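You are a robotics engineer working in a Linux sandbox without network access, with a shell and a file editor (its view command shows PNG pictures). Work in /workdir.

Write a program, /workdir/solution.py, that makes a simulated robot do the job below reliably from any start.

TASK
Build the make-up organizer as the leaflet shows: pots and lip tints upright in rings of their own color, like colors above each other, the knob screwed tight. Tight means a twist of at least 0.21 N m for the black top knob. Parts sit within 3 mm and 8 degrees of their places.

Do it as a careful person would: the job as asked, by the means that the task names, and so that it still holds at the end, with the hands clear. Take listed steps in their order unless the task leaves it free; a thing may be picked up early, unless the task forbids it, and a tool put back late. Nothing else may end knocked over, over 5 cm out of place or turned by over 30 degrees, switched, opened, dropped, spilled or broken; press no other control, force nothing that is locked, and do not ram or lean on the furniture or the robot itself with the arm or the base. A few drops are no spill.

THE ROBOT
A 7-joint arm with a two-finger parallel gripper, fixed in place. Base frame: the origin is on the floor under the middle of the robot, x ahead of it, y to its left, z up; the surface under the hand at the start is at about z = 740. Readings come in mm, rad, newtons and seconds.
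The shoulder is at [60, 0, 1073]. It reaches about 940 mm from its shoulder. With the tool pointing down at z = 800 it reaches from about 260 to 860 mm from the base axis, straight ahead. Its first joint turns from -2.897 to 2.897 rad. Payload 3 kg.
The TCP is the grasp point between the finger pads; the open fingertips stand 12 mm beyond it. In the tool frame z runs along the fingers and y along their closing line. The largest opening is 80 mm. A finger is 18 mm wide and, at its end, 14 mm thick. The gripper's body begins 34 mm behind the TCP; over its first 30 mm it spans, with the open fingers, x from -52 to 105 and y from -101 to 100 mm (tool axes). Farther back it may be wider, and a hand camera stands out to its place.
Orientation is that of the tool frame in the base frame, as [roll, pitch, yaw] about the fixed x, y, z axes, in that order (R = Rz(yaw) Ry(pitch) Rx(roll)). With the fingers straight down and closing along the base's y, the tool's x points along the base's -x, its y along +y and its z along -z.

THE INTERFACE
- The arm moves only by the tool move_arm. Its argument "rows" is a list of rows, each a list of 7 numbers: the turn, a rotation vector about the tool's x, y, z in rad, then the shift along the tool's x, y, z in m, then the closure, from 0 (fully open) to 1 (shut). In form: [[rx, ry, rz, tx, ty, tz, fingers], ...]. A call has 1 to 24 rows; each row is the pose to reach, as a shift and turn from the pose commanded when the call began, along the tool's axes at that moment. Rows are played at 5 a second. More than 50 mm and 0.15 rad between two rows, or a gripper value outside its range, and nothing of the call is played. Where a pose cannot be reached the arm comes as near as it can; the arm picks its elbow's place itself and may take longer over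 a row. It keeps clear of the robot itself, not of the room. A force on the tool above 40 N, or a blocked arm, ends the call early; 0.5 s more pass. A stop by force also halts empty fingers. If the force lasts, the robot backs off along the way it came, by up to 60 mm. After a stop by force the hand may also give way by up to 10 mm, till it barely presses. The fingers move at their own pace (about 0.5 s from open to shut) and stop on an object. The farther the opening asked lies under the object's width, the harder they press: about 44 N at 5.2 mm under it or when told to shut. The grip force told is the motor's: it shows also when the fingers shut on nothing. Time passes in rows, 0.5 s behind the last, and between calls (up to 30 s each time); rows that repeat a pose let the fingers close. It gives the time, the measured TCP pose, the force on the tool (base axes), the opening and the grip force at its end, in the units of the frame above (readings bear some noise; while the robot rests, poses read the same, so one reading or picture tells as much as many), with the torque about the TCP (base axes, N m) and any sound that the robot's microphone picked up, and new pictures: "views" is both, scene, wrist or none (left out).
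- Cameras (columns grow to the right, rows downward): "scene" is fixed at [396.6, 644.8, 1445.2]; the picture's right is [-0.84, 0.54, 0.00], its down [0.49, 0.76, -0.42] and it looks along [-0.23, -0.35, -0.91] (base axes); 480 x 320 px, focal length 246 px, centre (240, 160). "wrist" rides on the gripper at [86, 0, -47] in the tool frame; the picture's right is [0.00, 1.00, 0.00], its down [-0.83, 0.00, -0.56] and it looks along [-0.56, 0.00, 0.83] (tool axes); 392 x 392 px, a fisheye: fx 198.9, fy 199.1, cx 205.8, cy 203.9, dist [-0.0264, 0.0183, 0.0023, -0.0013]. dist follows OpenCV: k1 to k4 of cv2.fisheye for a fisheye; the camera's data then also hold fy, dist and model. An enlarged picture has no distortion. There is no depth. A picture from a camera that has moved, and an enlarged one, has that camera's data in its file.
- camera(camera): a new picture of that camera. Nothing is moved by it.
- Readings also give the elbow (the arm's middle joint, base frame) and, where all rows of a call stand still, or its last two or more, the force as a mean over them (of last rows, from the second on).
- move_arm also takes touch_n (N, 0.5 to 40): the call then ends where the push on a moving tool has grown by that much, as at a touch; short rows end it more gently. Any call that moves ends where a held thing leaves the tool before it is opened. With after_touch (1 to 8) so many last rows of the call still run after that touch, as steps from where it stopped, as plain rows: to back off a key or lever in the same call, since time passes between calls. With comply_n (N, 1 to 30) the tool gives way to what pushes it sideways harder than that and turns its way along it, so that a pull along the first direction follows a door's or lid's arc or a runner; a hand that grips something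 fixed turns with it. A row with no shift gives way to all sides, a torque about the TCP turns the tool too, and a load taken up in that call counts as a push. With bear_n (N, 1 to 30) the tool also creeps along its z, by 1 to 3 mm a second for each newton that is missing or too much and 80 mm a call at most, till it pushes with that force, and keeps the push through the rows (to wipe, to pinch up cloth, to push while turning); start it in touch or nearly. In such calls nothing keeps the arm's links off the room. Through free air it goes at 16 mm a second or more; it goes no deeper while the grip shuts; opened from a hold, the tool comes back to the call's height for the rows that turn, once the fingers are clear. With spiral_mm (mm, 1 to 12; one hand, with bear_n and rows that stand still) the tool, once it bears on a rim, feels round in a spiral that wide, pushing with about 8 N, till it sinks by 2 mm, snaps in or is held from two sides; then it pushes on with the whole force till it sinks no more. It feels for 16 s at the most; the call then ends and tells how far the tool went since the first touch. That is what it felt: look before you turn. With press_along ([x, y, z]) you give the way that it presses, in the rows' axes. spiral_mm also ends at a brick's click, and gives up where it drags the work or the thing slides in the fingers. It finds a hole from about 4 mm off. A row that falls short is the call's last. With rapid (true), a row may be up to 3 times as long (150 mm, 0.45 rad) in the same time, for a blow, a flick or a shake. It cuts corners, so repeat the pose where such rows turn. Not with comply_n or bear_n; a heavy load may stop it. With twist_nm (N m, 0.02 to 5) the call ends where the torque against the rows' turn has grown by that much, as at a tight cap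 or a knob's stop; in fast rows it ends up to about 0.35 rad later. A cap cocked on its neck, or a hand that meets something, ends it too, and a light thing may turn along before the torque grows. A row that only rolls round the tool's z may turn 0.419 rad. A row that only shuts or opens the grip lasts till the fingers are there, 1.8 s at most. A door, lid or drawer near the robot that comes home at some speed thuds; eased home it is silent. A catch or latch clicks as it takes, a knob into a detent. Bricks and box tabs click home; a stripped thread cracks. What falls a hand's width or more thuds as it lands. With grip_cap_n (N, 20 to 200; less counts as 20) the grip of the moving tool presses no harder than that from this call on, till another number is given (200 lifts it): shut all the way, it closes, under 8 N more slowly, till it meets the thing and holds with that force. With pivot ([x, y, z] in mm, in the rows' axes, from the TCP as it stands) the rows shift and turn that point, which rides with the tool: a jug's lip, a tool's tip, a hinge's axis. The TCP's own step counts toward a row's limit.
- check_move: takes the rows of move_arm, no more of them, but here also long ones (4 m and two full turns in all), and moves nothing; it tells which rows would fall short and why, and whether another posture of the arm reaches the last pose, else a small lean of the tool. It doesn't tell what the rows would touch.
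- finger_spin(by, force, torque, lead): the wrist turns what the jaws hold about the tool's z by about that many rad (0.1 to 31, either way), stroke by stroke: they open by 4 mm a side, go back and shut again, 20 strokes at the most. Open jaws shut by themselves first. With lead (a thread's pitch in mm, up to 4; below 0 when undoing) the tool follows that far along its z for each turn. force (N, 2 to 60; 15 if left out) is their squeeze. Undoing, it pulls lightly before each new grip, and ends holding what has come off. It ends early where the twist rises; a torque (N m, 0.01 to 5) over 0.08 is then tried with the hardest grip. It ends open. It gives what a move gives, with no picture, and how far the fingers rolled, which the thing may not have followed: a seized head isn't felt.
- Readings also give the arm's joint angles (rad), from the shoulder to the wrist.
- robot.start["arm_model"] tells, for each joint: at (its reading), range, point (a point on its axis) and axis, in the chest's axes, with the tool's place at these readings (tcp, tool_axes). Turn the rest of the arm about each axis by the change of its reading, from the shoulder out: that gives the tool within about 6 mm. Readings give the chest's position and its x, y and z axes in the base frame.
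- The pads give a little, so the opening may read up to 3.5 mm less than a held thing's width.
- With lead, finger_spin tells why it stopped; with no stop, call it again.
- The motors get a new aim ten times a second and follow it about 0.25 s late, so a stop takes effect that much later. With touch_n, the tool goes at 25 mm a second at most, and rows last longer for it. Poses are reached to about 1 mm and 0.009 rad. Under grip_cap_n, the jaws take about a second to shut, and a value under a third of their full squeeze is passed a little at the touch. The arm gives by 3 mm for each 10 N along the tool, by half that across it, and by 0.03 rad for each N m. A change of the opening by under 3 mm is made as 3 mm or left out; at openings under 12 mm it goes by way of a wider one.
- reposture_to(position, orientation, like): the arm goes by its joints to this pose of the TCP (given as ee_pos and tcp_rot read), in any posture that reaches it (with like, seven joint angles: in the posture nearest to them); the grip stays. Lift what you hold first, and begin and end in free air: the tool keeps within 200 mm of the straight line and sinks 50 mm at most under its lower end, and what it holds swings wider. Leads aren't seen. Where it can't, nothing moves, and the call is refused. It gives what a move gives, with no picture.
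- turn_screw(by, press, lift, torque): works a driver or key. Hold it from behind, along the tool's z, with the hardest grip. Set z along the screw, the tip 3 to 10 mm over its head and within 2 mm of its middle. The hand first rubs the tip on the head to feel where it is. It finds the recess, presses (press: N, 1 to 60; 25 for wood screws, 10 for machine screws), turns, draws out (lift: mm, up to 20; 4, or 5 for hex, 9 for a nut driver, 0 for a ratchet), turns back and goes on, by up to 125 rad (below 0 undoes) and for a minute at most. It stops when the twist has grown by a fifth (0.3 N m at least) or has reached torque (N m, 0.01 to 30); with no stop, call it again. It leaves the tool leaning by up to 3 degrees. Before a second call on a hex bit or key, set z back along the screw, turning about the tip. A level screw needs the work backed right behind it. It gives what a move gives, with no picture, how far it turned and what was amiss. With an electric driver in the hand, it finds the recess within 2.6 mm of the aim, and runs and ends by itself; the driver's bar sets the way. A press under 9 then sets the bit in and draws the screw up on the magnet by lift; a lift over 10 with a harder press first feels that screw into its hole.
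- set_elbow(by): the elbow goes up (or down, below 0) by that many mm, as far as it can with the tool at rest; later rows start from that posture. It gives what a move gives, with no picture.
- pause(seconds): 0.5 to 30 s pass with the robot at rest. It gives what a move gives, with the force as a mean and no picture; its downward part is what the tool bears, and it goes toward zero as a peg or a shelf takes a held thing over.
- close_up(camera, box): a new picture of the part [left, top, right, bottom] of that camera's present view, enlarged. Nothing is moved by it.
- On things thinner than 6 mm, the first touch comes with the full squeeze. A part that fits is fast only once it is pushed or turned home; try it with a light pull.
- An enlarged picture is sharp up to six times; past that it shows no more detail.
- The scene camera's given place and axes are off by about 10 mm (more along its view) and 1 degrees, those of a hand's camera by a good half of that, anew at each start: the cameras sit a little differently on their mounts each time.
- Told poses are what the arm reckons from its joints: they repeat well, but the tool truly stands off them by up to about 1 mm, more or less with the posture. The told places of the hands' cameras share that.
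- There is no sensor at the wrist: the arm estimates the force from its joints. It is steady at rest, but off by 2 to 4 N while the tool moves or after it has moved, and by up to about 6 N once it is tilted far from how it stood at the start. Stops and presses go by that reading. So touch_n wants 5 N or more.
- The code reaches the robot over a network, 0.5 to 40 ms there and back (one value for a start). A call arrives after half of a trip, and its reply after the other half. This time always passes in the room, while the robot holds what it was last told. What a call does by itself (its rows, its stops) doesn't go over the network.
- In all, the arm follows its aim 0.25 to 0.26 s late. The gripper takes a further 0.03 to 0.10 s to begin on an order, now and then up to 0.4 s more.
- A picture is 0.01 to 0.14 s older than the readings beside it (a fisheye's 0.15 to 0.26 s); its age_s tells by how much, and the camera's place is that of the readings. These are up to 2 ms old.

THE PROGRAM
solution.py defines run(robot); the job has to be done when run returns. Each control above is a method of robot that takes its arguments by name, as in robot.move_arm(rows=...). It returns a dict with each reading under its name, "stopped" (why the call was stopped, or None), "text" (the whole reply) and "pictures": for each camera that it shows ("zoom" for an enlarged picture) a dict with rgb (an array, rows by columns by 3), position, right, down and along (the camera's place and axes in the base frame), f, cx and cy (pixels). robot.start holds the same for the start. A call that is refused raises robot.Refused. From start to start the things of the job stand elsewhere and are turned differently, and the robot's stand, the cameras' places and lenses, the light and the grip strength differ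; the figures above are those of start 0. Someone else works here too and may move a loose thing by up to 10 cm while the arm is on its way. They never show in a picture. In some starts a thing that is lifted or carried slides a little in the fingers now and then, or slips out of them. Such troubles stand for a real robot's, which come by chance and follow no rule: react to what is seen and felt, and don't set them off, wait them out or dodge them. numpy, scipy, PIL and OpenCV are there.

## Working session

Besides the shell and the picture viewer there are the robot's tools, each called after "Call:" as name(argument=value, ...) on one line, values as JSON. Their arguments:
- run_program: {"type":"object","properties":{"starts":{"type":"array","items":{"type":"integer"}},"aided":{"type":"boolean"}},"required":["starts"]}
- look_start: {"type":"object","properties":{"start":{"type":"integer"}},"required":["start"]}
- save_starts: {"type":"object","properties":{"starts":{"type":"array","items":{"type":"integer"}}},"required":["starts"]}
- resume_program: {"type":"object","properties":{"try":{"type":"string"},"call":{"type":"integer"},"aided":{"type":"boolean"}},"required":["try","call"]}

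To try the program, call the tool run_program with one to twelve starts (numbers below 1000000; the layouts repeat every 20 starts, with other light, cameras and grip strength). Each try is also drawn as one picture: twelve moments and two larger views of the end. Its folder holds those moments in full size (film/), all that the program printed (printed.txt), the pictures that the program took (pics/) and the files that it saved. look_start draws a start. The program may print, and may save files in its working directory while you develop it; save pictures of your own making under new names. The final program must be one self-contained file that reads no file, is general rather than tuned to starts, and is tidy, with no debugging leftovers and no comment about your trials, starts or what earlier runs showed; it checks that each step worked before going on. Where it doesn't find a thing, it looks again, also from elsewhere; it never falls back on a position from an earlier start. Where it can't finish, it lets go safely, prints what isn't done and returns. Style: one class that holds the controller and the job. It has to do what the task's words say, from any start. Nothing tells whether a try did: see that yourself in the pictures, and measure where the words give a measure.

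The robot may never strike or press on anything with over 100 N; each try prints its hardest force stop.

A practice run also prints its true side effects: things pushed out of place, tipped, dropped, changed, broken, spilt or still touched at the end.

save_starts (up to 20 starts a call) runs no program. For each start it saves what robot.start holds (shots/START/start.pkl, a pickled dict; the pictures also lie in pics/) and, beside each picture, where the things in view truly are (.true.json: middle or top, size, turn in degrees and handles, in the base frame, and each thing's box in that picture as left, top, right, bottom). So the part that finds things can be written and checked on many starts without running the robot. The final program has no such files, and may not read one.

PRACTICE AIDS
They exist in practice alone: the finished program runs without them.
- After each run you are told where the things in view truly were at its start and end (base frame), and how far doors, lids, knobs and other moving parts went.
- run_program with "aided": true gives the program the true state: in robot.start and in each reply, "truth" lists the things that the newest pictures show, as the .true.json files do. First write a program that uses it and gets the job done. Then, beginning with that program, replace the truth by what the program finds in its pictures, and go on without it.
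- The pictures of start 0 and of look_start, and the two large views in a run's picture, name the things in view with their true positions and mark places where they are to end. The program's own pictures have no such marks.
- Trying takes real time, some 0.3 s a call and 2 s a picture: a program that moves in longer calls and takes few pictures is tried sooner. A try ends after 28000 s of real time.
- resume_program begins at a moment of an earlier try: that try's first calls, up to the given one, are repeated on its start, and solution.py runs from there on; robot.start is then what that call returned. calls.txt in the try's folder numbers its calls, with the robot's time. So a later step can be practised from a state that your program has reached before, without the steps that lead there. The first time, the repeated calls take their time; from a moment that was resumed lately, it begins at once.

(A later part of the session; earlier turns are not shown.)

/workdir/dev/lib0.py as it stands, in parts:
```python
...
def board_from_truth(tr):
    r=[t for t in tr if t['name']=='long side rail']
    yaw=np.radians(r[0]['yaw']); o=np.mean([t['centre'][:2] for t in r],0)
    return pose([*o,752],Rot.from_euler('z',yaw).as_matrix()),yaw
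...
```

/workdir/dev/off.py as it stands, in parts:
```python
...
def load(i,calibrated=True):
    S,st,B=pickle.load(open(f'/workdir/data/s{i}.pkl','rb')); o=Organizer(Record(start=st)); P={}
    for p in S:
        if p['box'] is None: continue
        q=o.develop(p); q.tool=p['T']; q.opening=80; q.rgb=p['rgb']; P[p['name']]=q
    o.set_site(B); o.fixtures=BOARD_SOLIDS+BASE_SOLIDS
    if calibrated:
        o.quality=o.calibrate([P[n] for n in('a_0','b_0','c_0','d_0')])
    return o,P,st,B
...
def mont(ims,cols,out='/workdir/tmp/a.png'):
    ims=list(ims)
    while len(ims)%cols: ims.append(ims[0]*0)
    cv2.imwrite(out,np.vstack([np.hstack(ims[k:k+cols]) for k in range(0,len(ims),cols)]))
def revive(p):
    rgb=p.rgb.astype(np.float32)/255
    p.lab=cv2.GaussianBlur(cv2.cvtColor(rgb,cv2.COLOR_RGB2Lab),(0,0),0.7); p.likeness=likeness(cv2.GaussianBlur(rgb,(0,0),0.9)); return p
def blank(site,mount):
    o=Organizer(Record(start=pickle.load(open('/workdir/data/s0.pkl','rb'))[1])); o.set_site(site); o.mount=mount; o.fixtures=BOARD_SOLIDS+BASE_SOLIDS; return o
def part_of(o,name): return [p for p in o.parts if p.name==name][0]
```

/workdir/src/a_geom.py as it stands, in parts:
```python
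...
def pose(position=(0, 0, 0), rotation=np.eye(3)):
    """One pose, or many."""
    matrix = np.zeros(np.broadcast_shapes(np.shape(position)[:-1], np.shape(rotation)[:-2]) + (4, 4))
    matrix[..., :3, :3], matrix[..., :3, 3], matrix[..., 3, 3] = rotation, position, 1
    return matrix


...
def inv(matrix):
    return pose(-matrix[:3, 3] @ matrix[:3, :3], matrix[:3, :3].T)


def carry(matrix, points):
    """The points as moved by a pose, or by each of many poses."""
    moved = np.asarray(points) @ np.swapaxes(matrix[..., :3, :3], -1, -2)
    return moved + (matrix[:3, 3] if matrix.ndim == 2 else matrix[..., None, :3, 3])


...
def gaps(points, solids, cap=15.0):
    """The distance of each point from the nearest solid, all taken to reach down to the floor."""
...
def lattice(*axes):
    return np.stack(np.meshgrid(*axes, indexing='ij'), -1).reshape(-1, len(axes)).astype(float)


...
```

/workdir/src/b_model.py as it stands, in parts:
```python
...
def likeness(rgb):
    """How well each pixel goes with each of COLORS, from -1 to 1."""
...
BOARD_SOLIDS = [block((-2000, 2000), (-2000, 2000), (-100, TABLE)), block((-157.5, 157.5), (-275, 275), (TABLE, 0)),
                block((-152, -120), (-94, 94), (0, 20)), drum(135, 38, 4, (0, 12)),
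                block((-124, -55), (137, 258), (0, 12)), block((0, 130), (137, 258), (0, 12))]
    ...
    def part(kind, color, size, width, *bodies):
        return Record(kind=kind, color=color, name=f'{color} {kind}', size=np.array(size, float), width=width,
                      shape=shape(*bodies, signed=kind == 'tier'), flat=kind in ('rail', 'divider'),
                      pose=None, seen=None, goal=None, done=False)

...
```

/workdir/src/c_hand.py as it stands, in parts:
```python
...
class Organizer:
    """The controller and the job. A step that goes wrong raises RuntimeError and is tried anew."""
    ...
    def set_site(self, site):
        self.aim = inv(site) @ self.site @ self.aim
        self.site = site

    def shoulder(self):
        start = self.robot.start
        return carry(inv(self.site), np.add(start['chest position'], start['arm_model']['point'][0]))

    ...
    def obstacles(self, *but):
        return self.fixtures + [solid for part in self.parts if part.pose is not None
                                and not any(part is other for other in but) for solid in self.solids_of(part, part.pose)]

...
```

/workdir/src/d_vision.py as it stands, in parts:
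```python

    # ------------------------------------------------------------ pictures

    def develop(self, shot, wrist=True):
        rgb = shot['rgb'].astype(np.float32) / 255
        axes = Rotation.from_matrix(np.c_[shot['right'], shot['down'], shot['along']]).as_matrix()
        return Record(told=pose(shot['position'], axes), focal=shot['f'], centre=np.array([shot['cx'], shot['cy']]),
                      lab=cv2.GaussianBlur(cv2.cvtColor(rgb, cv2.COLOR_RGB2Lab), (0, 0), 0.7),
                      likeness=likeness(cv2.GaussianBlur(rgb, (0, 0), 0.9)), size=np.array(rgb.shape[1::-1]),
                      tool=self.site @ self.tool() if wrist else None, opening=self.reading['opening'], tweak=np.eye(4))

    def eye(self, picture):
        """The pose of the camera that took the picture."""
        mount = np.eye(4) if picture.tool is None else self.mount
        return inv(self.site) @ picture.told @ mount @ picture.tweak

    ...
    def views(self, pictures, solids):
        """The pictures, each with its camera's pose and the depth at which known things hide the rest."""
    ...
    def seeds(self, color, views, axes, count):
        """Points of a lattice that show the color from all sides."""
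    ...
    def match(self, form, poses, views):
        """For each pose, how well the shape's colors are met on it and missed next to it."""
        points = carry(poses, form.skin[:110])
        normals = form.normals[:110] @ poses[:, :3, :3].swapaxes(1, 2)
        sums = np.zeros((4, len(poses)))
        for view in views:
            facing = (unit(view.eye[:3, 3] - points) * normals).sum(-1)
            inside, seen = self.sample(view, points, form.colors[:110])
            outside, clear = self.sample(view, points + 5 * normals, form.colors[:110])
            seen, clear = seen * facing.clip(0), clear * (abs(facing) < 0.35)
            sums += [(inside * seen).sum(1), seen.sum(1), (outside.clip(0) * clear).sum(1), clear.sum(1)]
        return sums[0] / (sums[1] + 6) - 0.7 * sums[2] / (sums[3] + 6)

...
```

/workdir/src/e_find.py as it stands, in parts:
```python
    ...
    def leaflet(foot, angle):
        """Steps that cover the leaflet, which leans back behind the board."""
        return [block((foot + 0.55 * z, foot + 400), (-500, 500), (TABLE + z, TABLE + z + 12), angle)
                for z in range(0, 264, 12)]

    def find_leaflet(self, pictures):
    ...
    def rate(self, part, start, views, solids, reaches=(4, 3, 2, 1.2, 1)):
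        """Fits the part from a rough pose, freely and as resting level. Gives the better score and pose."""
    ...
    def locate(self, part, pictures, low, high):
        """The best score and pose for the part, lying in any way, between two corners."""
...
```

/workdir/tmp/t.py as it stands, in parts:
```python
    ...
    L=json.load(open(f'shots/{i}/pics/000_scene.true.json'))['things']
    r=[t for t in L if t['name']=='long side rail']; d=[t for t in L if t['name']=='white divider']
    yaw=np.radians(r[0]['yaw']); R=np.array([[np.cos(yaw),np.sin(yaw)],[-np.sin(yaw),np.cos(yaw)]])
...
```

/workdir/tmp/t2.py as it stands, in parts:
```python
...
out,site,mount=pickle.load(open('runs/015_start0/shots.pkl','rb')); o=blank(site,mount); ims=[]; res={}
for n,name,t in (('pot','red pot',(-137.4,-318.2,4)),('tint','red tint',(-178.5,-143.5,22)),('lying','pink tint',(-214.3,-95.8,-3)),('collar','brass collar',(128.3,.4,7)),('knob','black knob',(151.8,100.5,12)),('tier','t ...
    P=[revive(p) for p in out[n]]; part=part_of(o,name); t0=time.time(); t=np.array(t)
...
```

View /workdir/tmp/b.png

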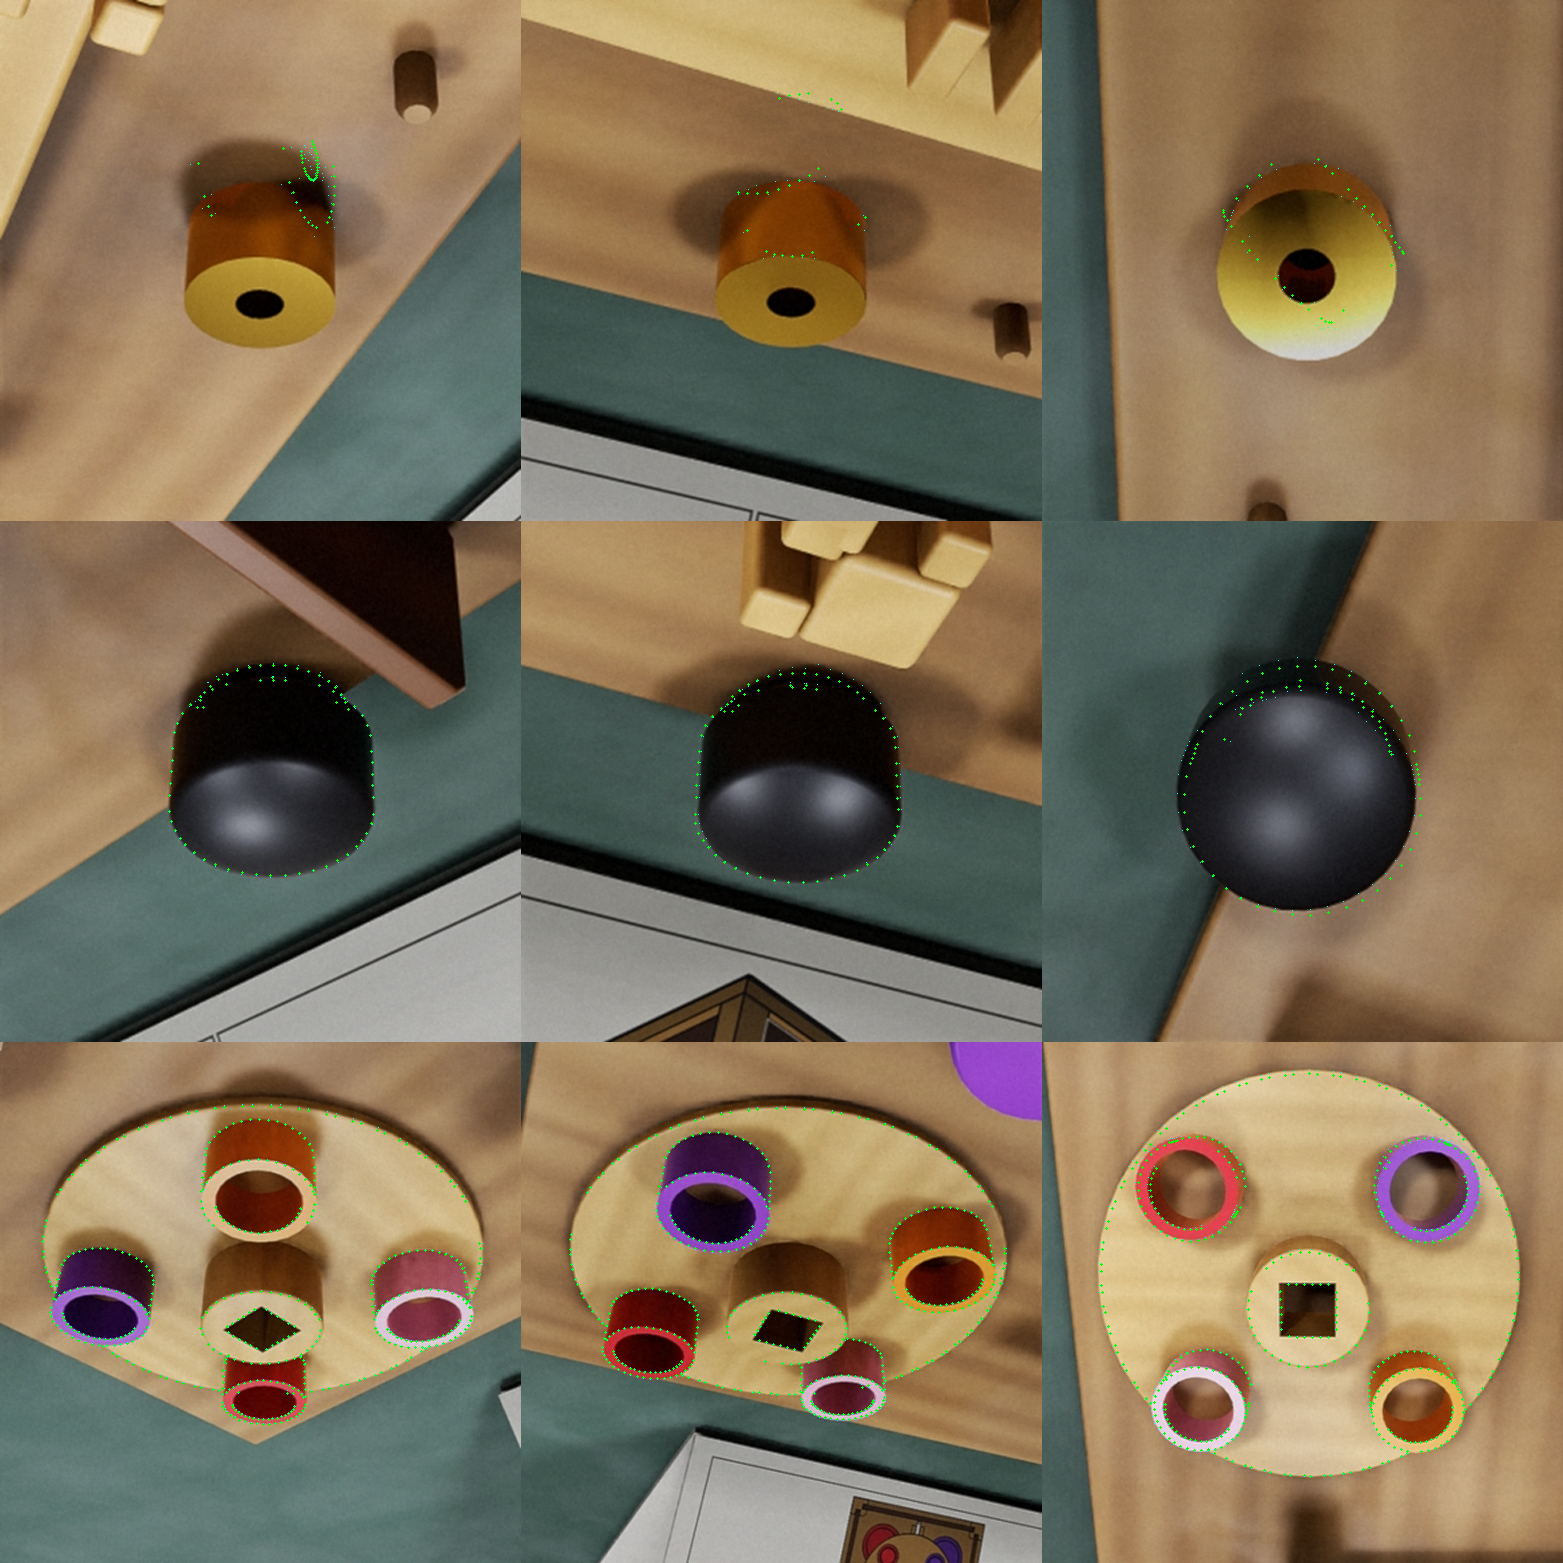

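```bash
cd /workdir && cat > tmp/t4.py <<'E'
exec(open('/workdir/dev/off.py').read())
out,site,mount=pickle.load(open('runs/015_start0/shots.pkl','rb')); o=blank(site,mount); ims=[]
P=[revive(p) for p in out['collar']]; part=part_of(o,'brass collar'); t=np.array((128.3,.4,7))
V=o.views(P,o.obstacles())
print(o.seeds('brass',V,[np.arange(a,b,5) for a,b in zip(t-(60,60,20),t+(60,60,45))],6))
print(o.match(part.shape,pose(t)[None],V), o.rate(part,pose(t),V,o.obstacles()))
for p in P: ims.append(cv2.resize(p.rgb[:,:,::-1],(260,260)))
for p in P: ims.append(cv2.resize(np.dstack([(p.likeness[...,6]*127+128).astype(np.uint8)]*3),(260,260)))
for p in P: ims.append(cv2.resize(np.dstack([cv2.cvtColor(p.rgb,cv2.COLOR_RGB2HSV)[...,1]]*3),(260,260)))
mont(ims,5)
E
python tmp/t4.py
```

```text
[array([128.3,   0.4,   2. ]), array([128.3, -49.6,  47. ]), array([ 83.3, -14.6,  47. ]), array([108.3,  50.4,  47. ]), array([ 98.3, -14.6,  27. ])]
[0.61] (np.float64(0.6531341973427016), array([[  1.  ,  -0.01,   0.  , 128.34],
       [  0.01,   1.  ,   0.  ,   0.11],
       [ -0.  ,  -0.  ,   1.  ,   7.99],
       [  0.  ,   0.  ,   0.  ,   1.  ]]))
```

View /workdir/tmp/a.png

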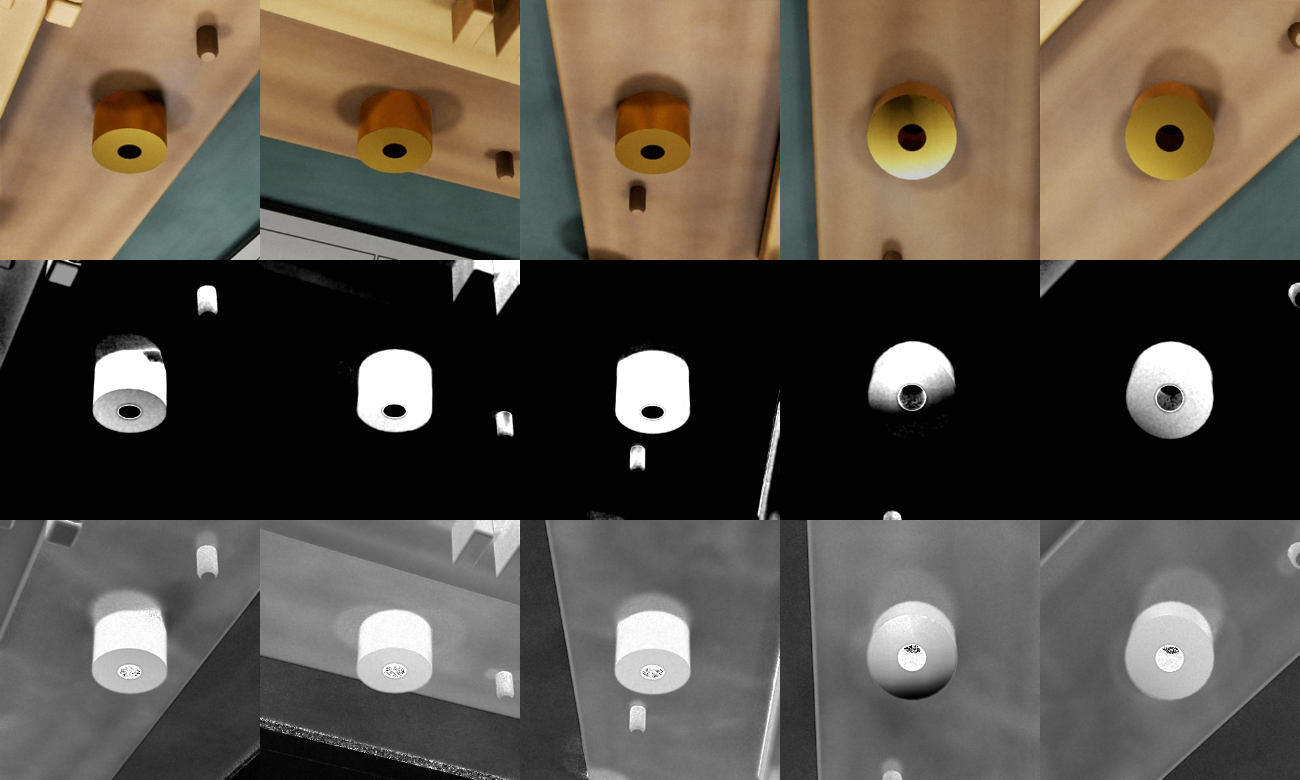

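```bash
cd /workdir && python - <<'E'
s=open('src/d_vision.py').read()
s=s.replace("""        return sums[0] / (sums[1] + 6) - 0.7 * sums[2] / (sums[3] + 6)""","""        sunk = (gaps(points, BOARD_SOLIDS[:2]).min(1) + 2).clip(None, 0)
        return sums[0] / (sums[1] + 6) - 0.7 * sums[2] / (sums[3] + 6) + sunk / 15""")
open('src/d_vision.py','w').write(s)
E
python tmp/t2.py
cat > tmp/t5.py <<'E'
exec(open('/workdir/dev/off.py').read())
NAMES={'long side rail':'walnut rail','white divider':'white divider','round upper tier':'tier','brass collar':'brass collar','black top knob':'black knob'}
def short(n): return NAMES.get(n) or n.split()[0]+' '+n.split()[-1]
for i in map(int,sys.argv[1:]):
    o,P,st,B=load(i); pics=list(P.values()); o.fixtures=o.fixtures+o.leaflet(175,0); o.find_leaflet(pics); lf=o.fixtures[-22]
    tr={}
    for t in st['truth']: tr.setdefault(short(t['name']),[]).append((carry(inv(o.site),t['centre']),t['tilt']))
    k=0
    for p in o.parts:
        if p.flat: p.pose=pose((65.5 if p.kind=='rail' else -89.5,197.5+35*(k%4-1.5),p.size[2]/2)); k+=1
    line=f'{i} q{o.quality:.2f} leaf {lf[0]-lf[3]:.0f} {np.degrees(lf[2]):.0f}|'; t0=time.time()
    for p in o.parts[8:]:
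        s,T=o.locate(p,pics,(-240,-360,-8),(200,260,60))
        if s>.3: p.pose=T
        e=''
        if p.name in tr and T is not None: e=' e%.1f/%d'%(np.linalg.norm(tr[p.name][0][0]-T[:3,3]),abs(np.degrees(np.arccos(T[2,2].clip(-1,1)))-tr[p.name][0][1]))
        elif T is not None: e=' @%d,%d,%d/%d'%(*T[:3,3],np.degrees(np.arccos(T[2,2].clip(-1,1))))
        line+=f' {p.name.replace("blush ","")[:3]}{p.kind[:1]} {s:.2f}{e};'
    print(line,round(time.time()-t0),flush=True)
E
export OMP_NUM_THREADS=1 OPENBLAS_NUM_THREADS=1; (timeout 560 python tmp/t5.py 0 1 2 3 > tmp/o1.txt &  timeout 560 python tmp/t5.py 5 6 8 11 > tmp/o2.txt; wait); cat tmp/o1.txt tmp/o2.txt
```

```text
pot 0.66 [-137.47 -318.47    3.49] [ 0. -0.  1.] 2.1
tint 0.76 [-179.4  -143.48   22.73] [0. 0. 1.] 2.1
lying 0.57 [-215.28  -97.     -2.41] [-1.   -0.02 -0.  ] 2.2
collar 0.67 [128.35   0.1    7.99] [0. 0. 1.] 1.4
knob 0.53 [152.08 102.55  11.92] [-0.  0.  1.] 2.1
tier 0.51 [  81.86 -188.85   11.12] [-0. -0.  1.] 0.8
0 q0.78 leaf 210 -2| redp 0.57 e2.2/0; purp 0.58 e0.8/0; pinp 0.70 e1.9/0; orap 0.68 e1.1/0; tiet 0.00; brac 0.81 e0.9/0; blak 0.61 @153,102,10/1; redt 0.77 e2.4/0; purt 0.66 @-175,-44,23/0; pint 0.58 e4.6/0; orat 0.67 @-151,125,36/0; 41
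1 q0.78 leaf 209 2| redp 0.63 e1.8/0; purp 0.71 e2.2/0; pinp 0.76 e3.0/0; orap 0.68 e1.9/0; tiet 0.51 e2.3/0; brac 0.73 e2.5/0; blak 0.48 @134,-40,11/0; redt 0.38 e2.7/0; purt 0.73 @-112,117,35/0; pint 0.74 e2.7/0; orat 0.57 @-179,82,26/9; 45
2 q0.81 leaf 207 -1| redp 0.60 e2.6/0; purp 0.62 e1.7/0; pinp 0.58 e1.1/1; orap 0.73 e2.4/0; tiet 0.17 e220.6/0; brac 0.94 e2.2/0; blak 0.60 @134,-40,11/0; redt 0.74 e0.8/0; purt 0.70 @-135,-141,37/0; pint 0.82 e3.0/0; orat 0.71 @-172,132,23/0; 44
3 q0.71 leaf 198 1| redp 0.76 e2.1/1; purp 0.62 e0.3/0; pinp 0.62 e1.4/0; orap 0.22 e210.2/81; tiet 0.51 e1.6/0; brac 0.43 e161.8/0; blak 0.37 @-238,111,0/0; redt 0.49 e0.8/1; purt 0.59 @-192,43,0/88; pint 0.58 e1.0/0; orat 0.62 @-96,-122,35/0; 45
5 q0.70 leaf 220 -2| redp 0.53 e2.0/5; purp 0.60 e0.5/0; pinp 0.59 e2.6/0; orap 0.65 e1.5/0; tiet 0.48 e1.2/0; brac 0.59 e258.2/88; blak 0.49 @110,177,12/0; redt 0.54 e1.4/0; purt 0.62 @-182,-12,24/0; pint 0.65 e1.5/0; orat 0.60 @-96,-127,35/0; 41
6 q0.73 leaf 218 -3| redp 0.67 e1.6/2; purp 0.60 e0.3/0; pinp 0.75 e1.7/0; orap 0.74 e1.5/1; tiet 0.00 e212.7/1; brac 0.83 e3.2/0; blak 0.49 @132,-64,11/0; redt 0.63 e2.1/0; purt 0.68 @-150,106,35/0; pint 0.73 e1.9/0; orat 0.69 @-173,-169,23/0; 44
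8 q0.76 leaf 223 -5| redp 0.67 e1.3/0; purp 0.57 e1.0/0; pinp 0.74 e1.0/0; orap 0.65 e1.2/0; tiet 0.21 e206.1/0; brac 0.77 e1.5/0; blak 0.51 @197,-71,0/179; redt 0.67 e1.5/0; purt 0.78 @31,116,35/0; pint 0.74 e1.4/0; orat 0.55 @-170,184,23/0; 44
11 q0.78 leaf 208 -2| redp 0.64 e1.2/1; purp 0.47 e1.3/0; pinp 0.70 e1.2/0; orap 0.29 e335.2/5; tiet 0.18 e228.4/0; brac 0.63 e124.0/80; blak 0.08 @-176,47,34/116; redt 0.61 e2.0/0; purt 0.63 @-179,82,26/7; pint 0.58 e1.8/0; orat 0.58 @-175,20,23/0; 45
```

```bash
cd /workdir && python - <<'E'
exec(open('/workdir/dev/off.py').read())
ims=[]
for i in (0,3,4,7,11,18):
    S,st,B=pickle.load(open(f'data/s{i}.pkl','rb')); p=st['pictures']['scene']; o=Organizer(Record(start=st)); o.set_site(B)
    q=o.develop(p,False); E=inv(o.eye(q)); 
    # top-down rectified
    xs,ys=np.arange(420,-330,-1.5),np.arange(600,-600,-1.5)
    c=carry(E,lattice(xs,ys,[-12])); u=(c[:,:2]/c[:,2:]*q.focal+q.centre).reshape(len(xs),len(ys),2).astype(np.float32)
    im=cv2.remap(p['rgb'][:,:,::-1],u,None,cv2.INTER_CUBIC)
    for y in range(-500,600,100): cv2.putText(im,str(y),(int((600-y)/1.5)-10,490),0,.4,(0,255,255))
    for x in range(-300,500,100): cv2.putText(im,str(x),(2,int((420-x)/1.5)),0,.4,(0,255,255))
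    ims.append(im); print(i,o.shoulder())
print(st['arm_model']['range'])
mont(ims,2)
E
```

```text
0 [-561.99  -42.13  320.8 ]
3 [-462.25    8.04  321.2 ]
4 [-594.5  100.5  321.1]
7 [-661.87 -141.87  321.1 ]
11 [-512.17    7.68  321.1 ]
18 [-561.81  -92.02  321.2 ]
[[-2.86234, 2.86234], [-1.72788, 1.72788], [-2.86234, 2.86234], [0.10472, 3.03687], [-2.86234, 2.86234], [-0.57596, 3.12414], [-3.64774, 2.07694]]
```

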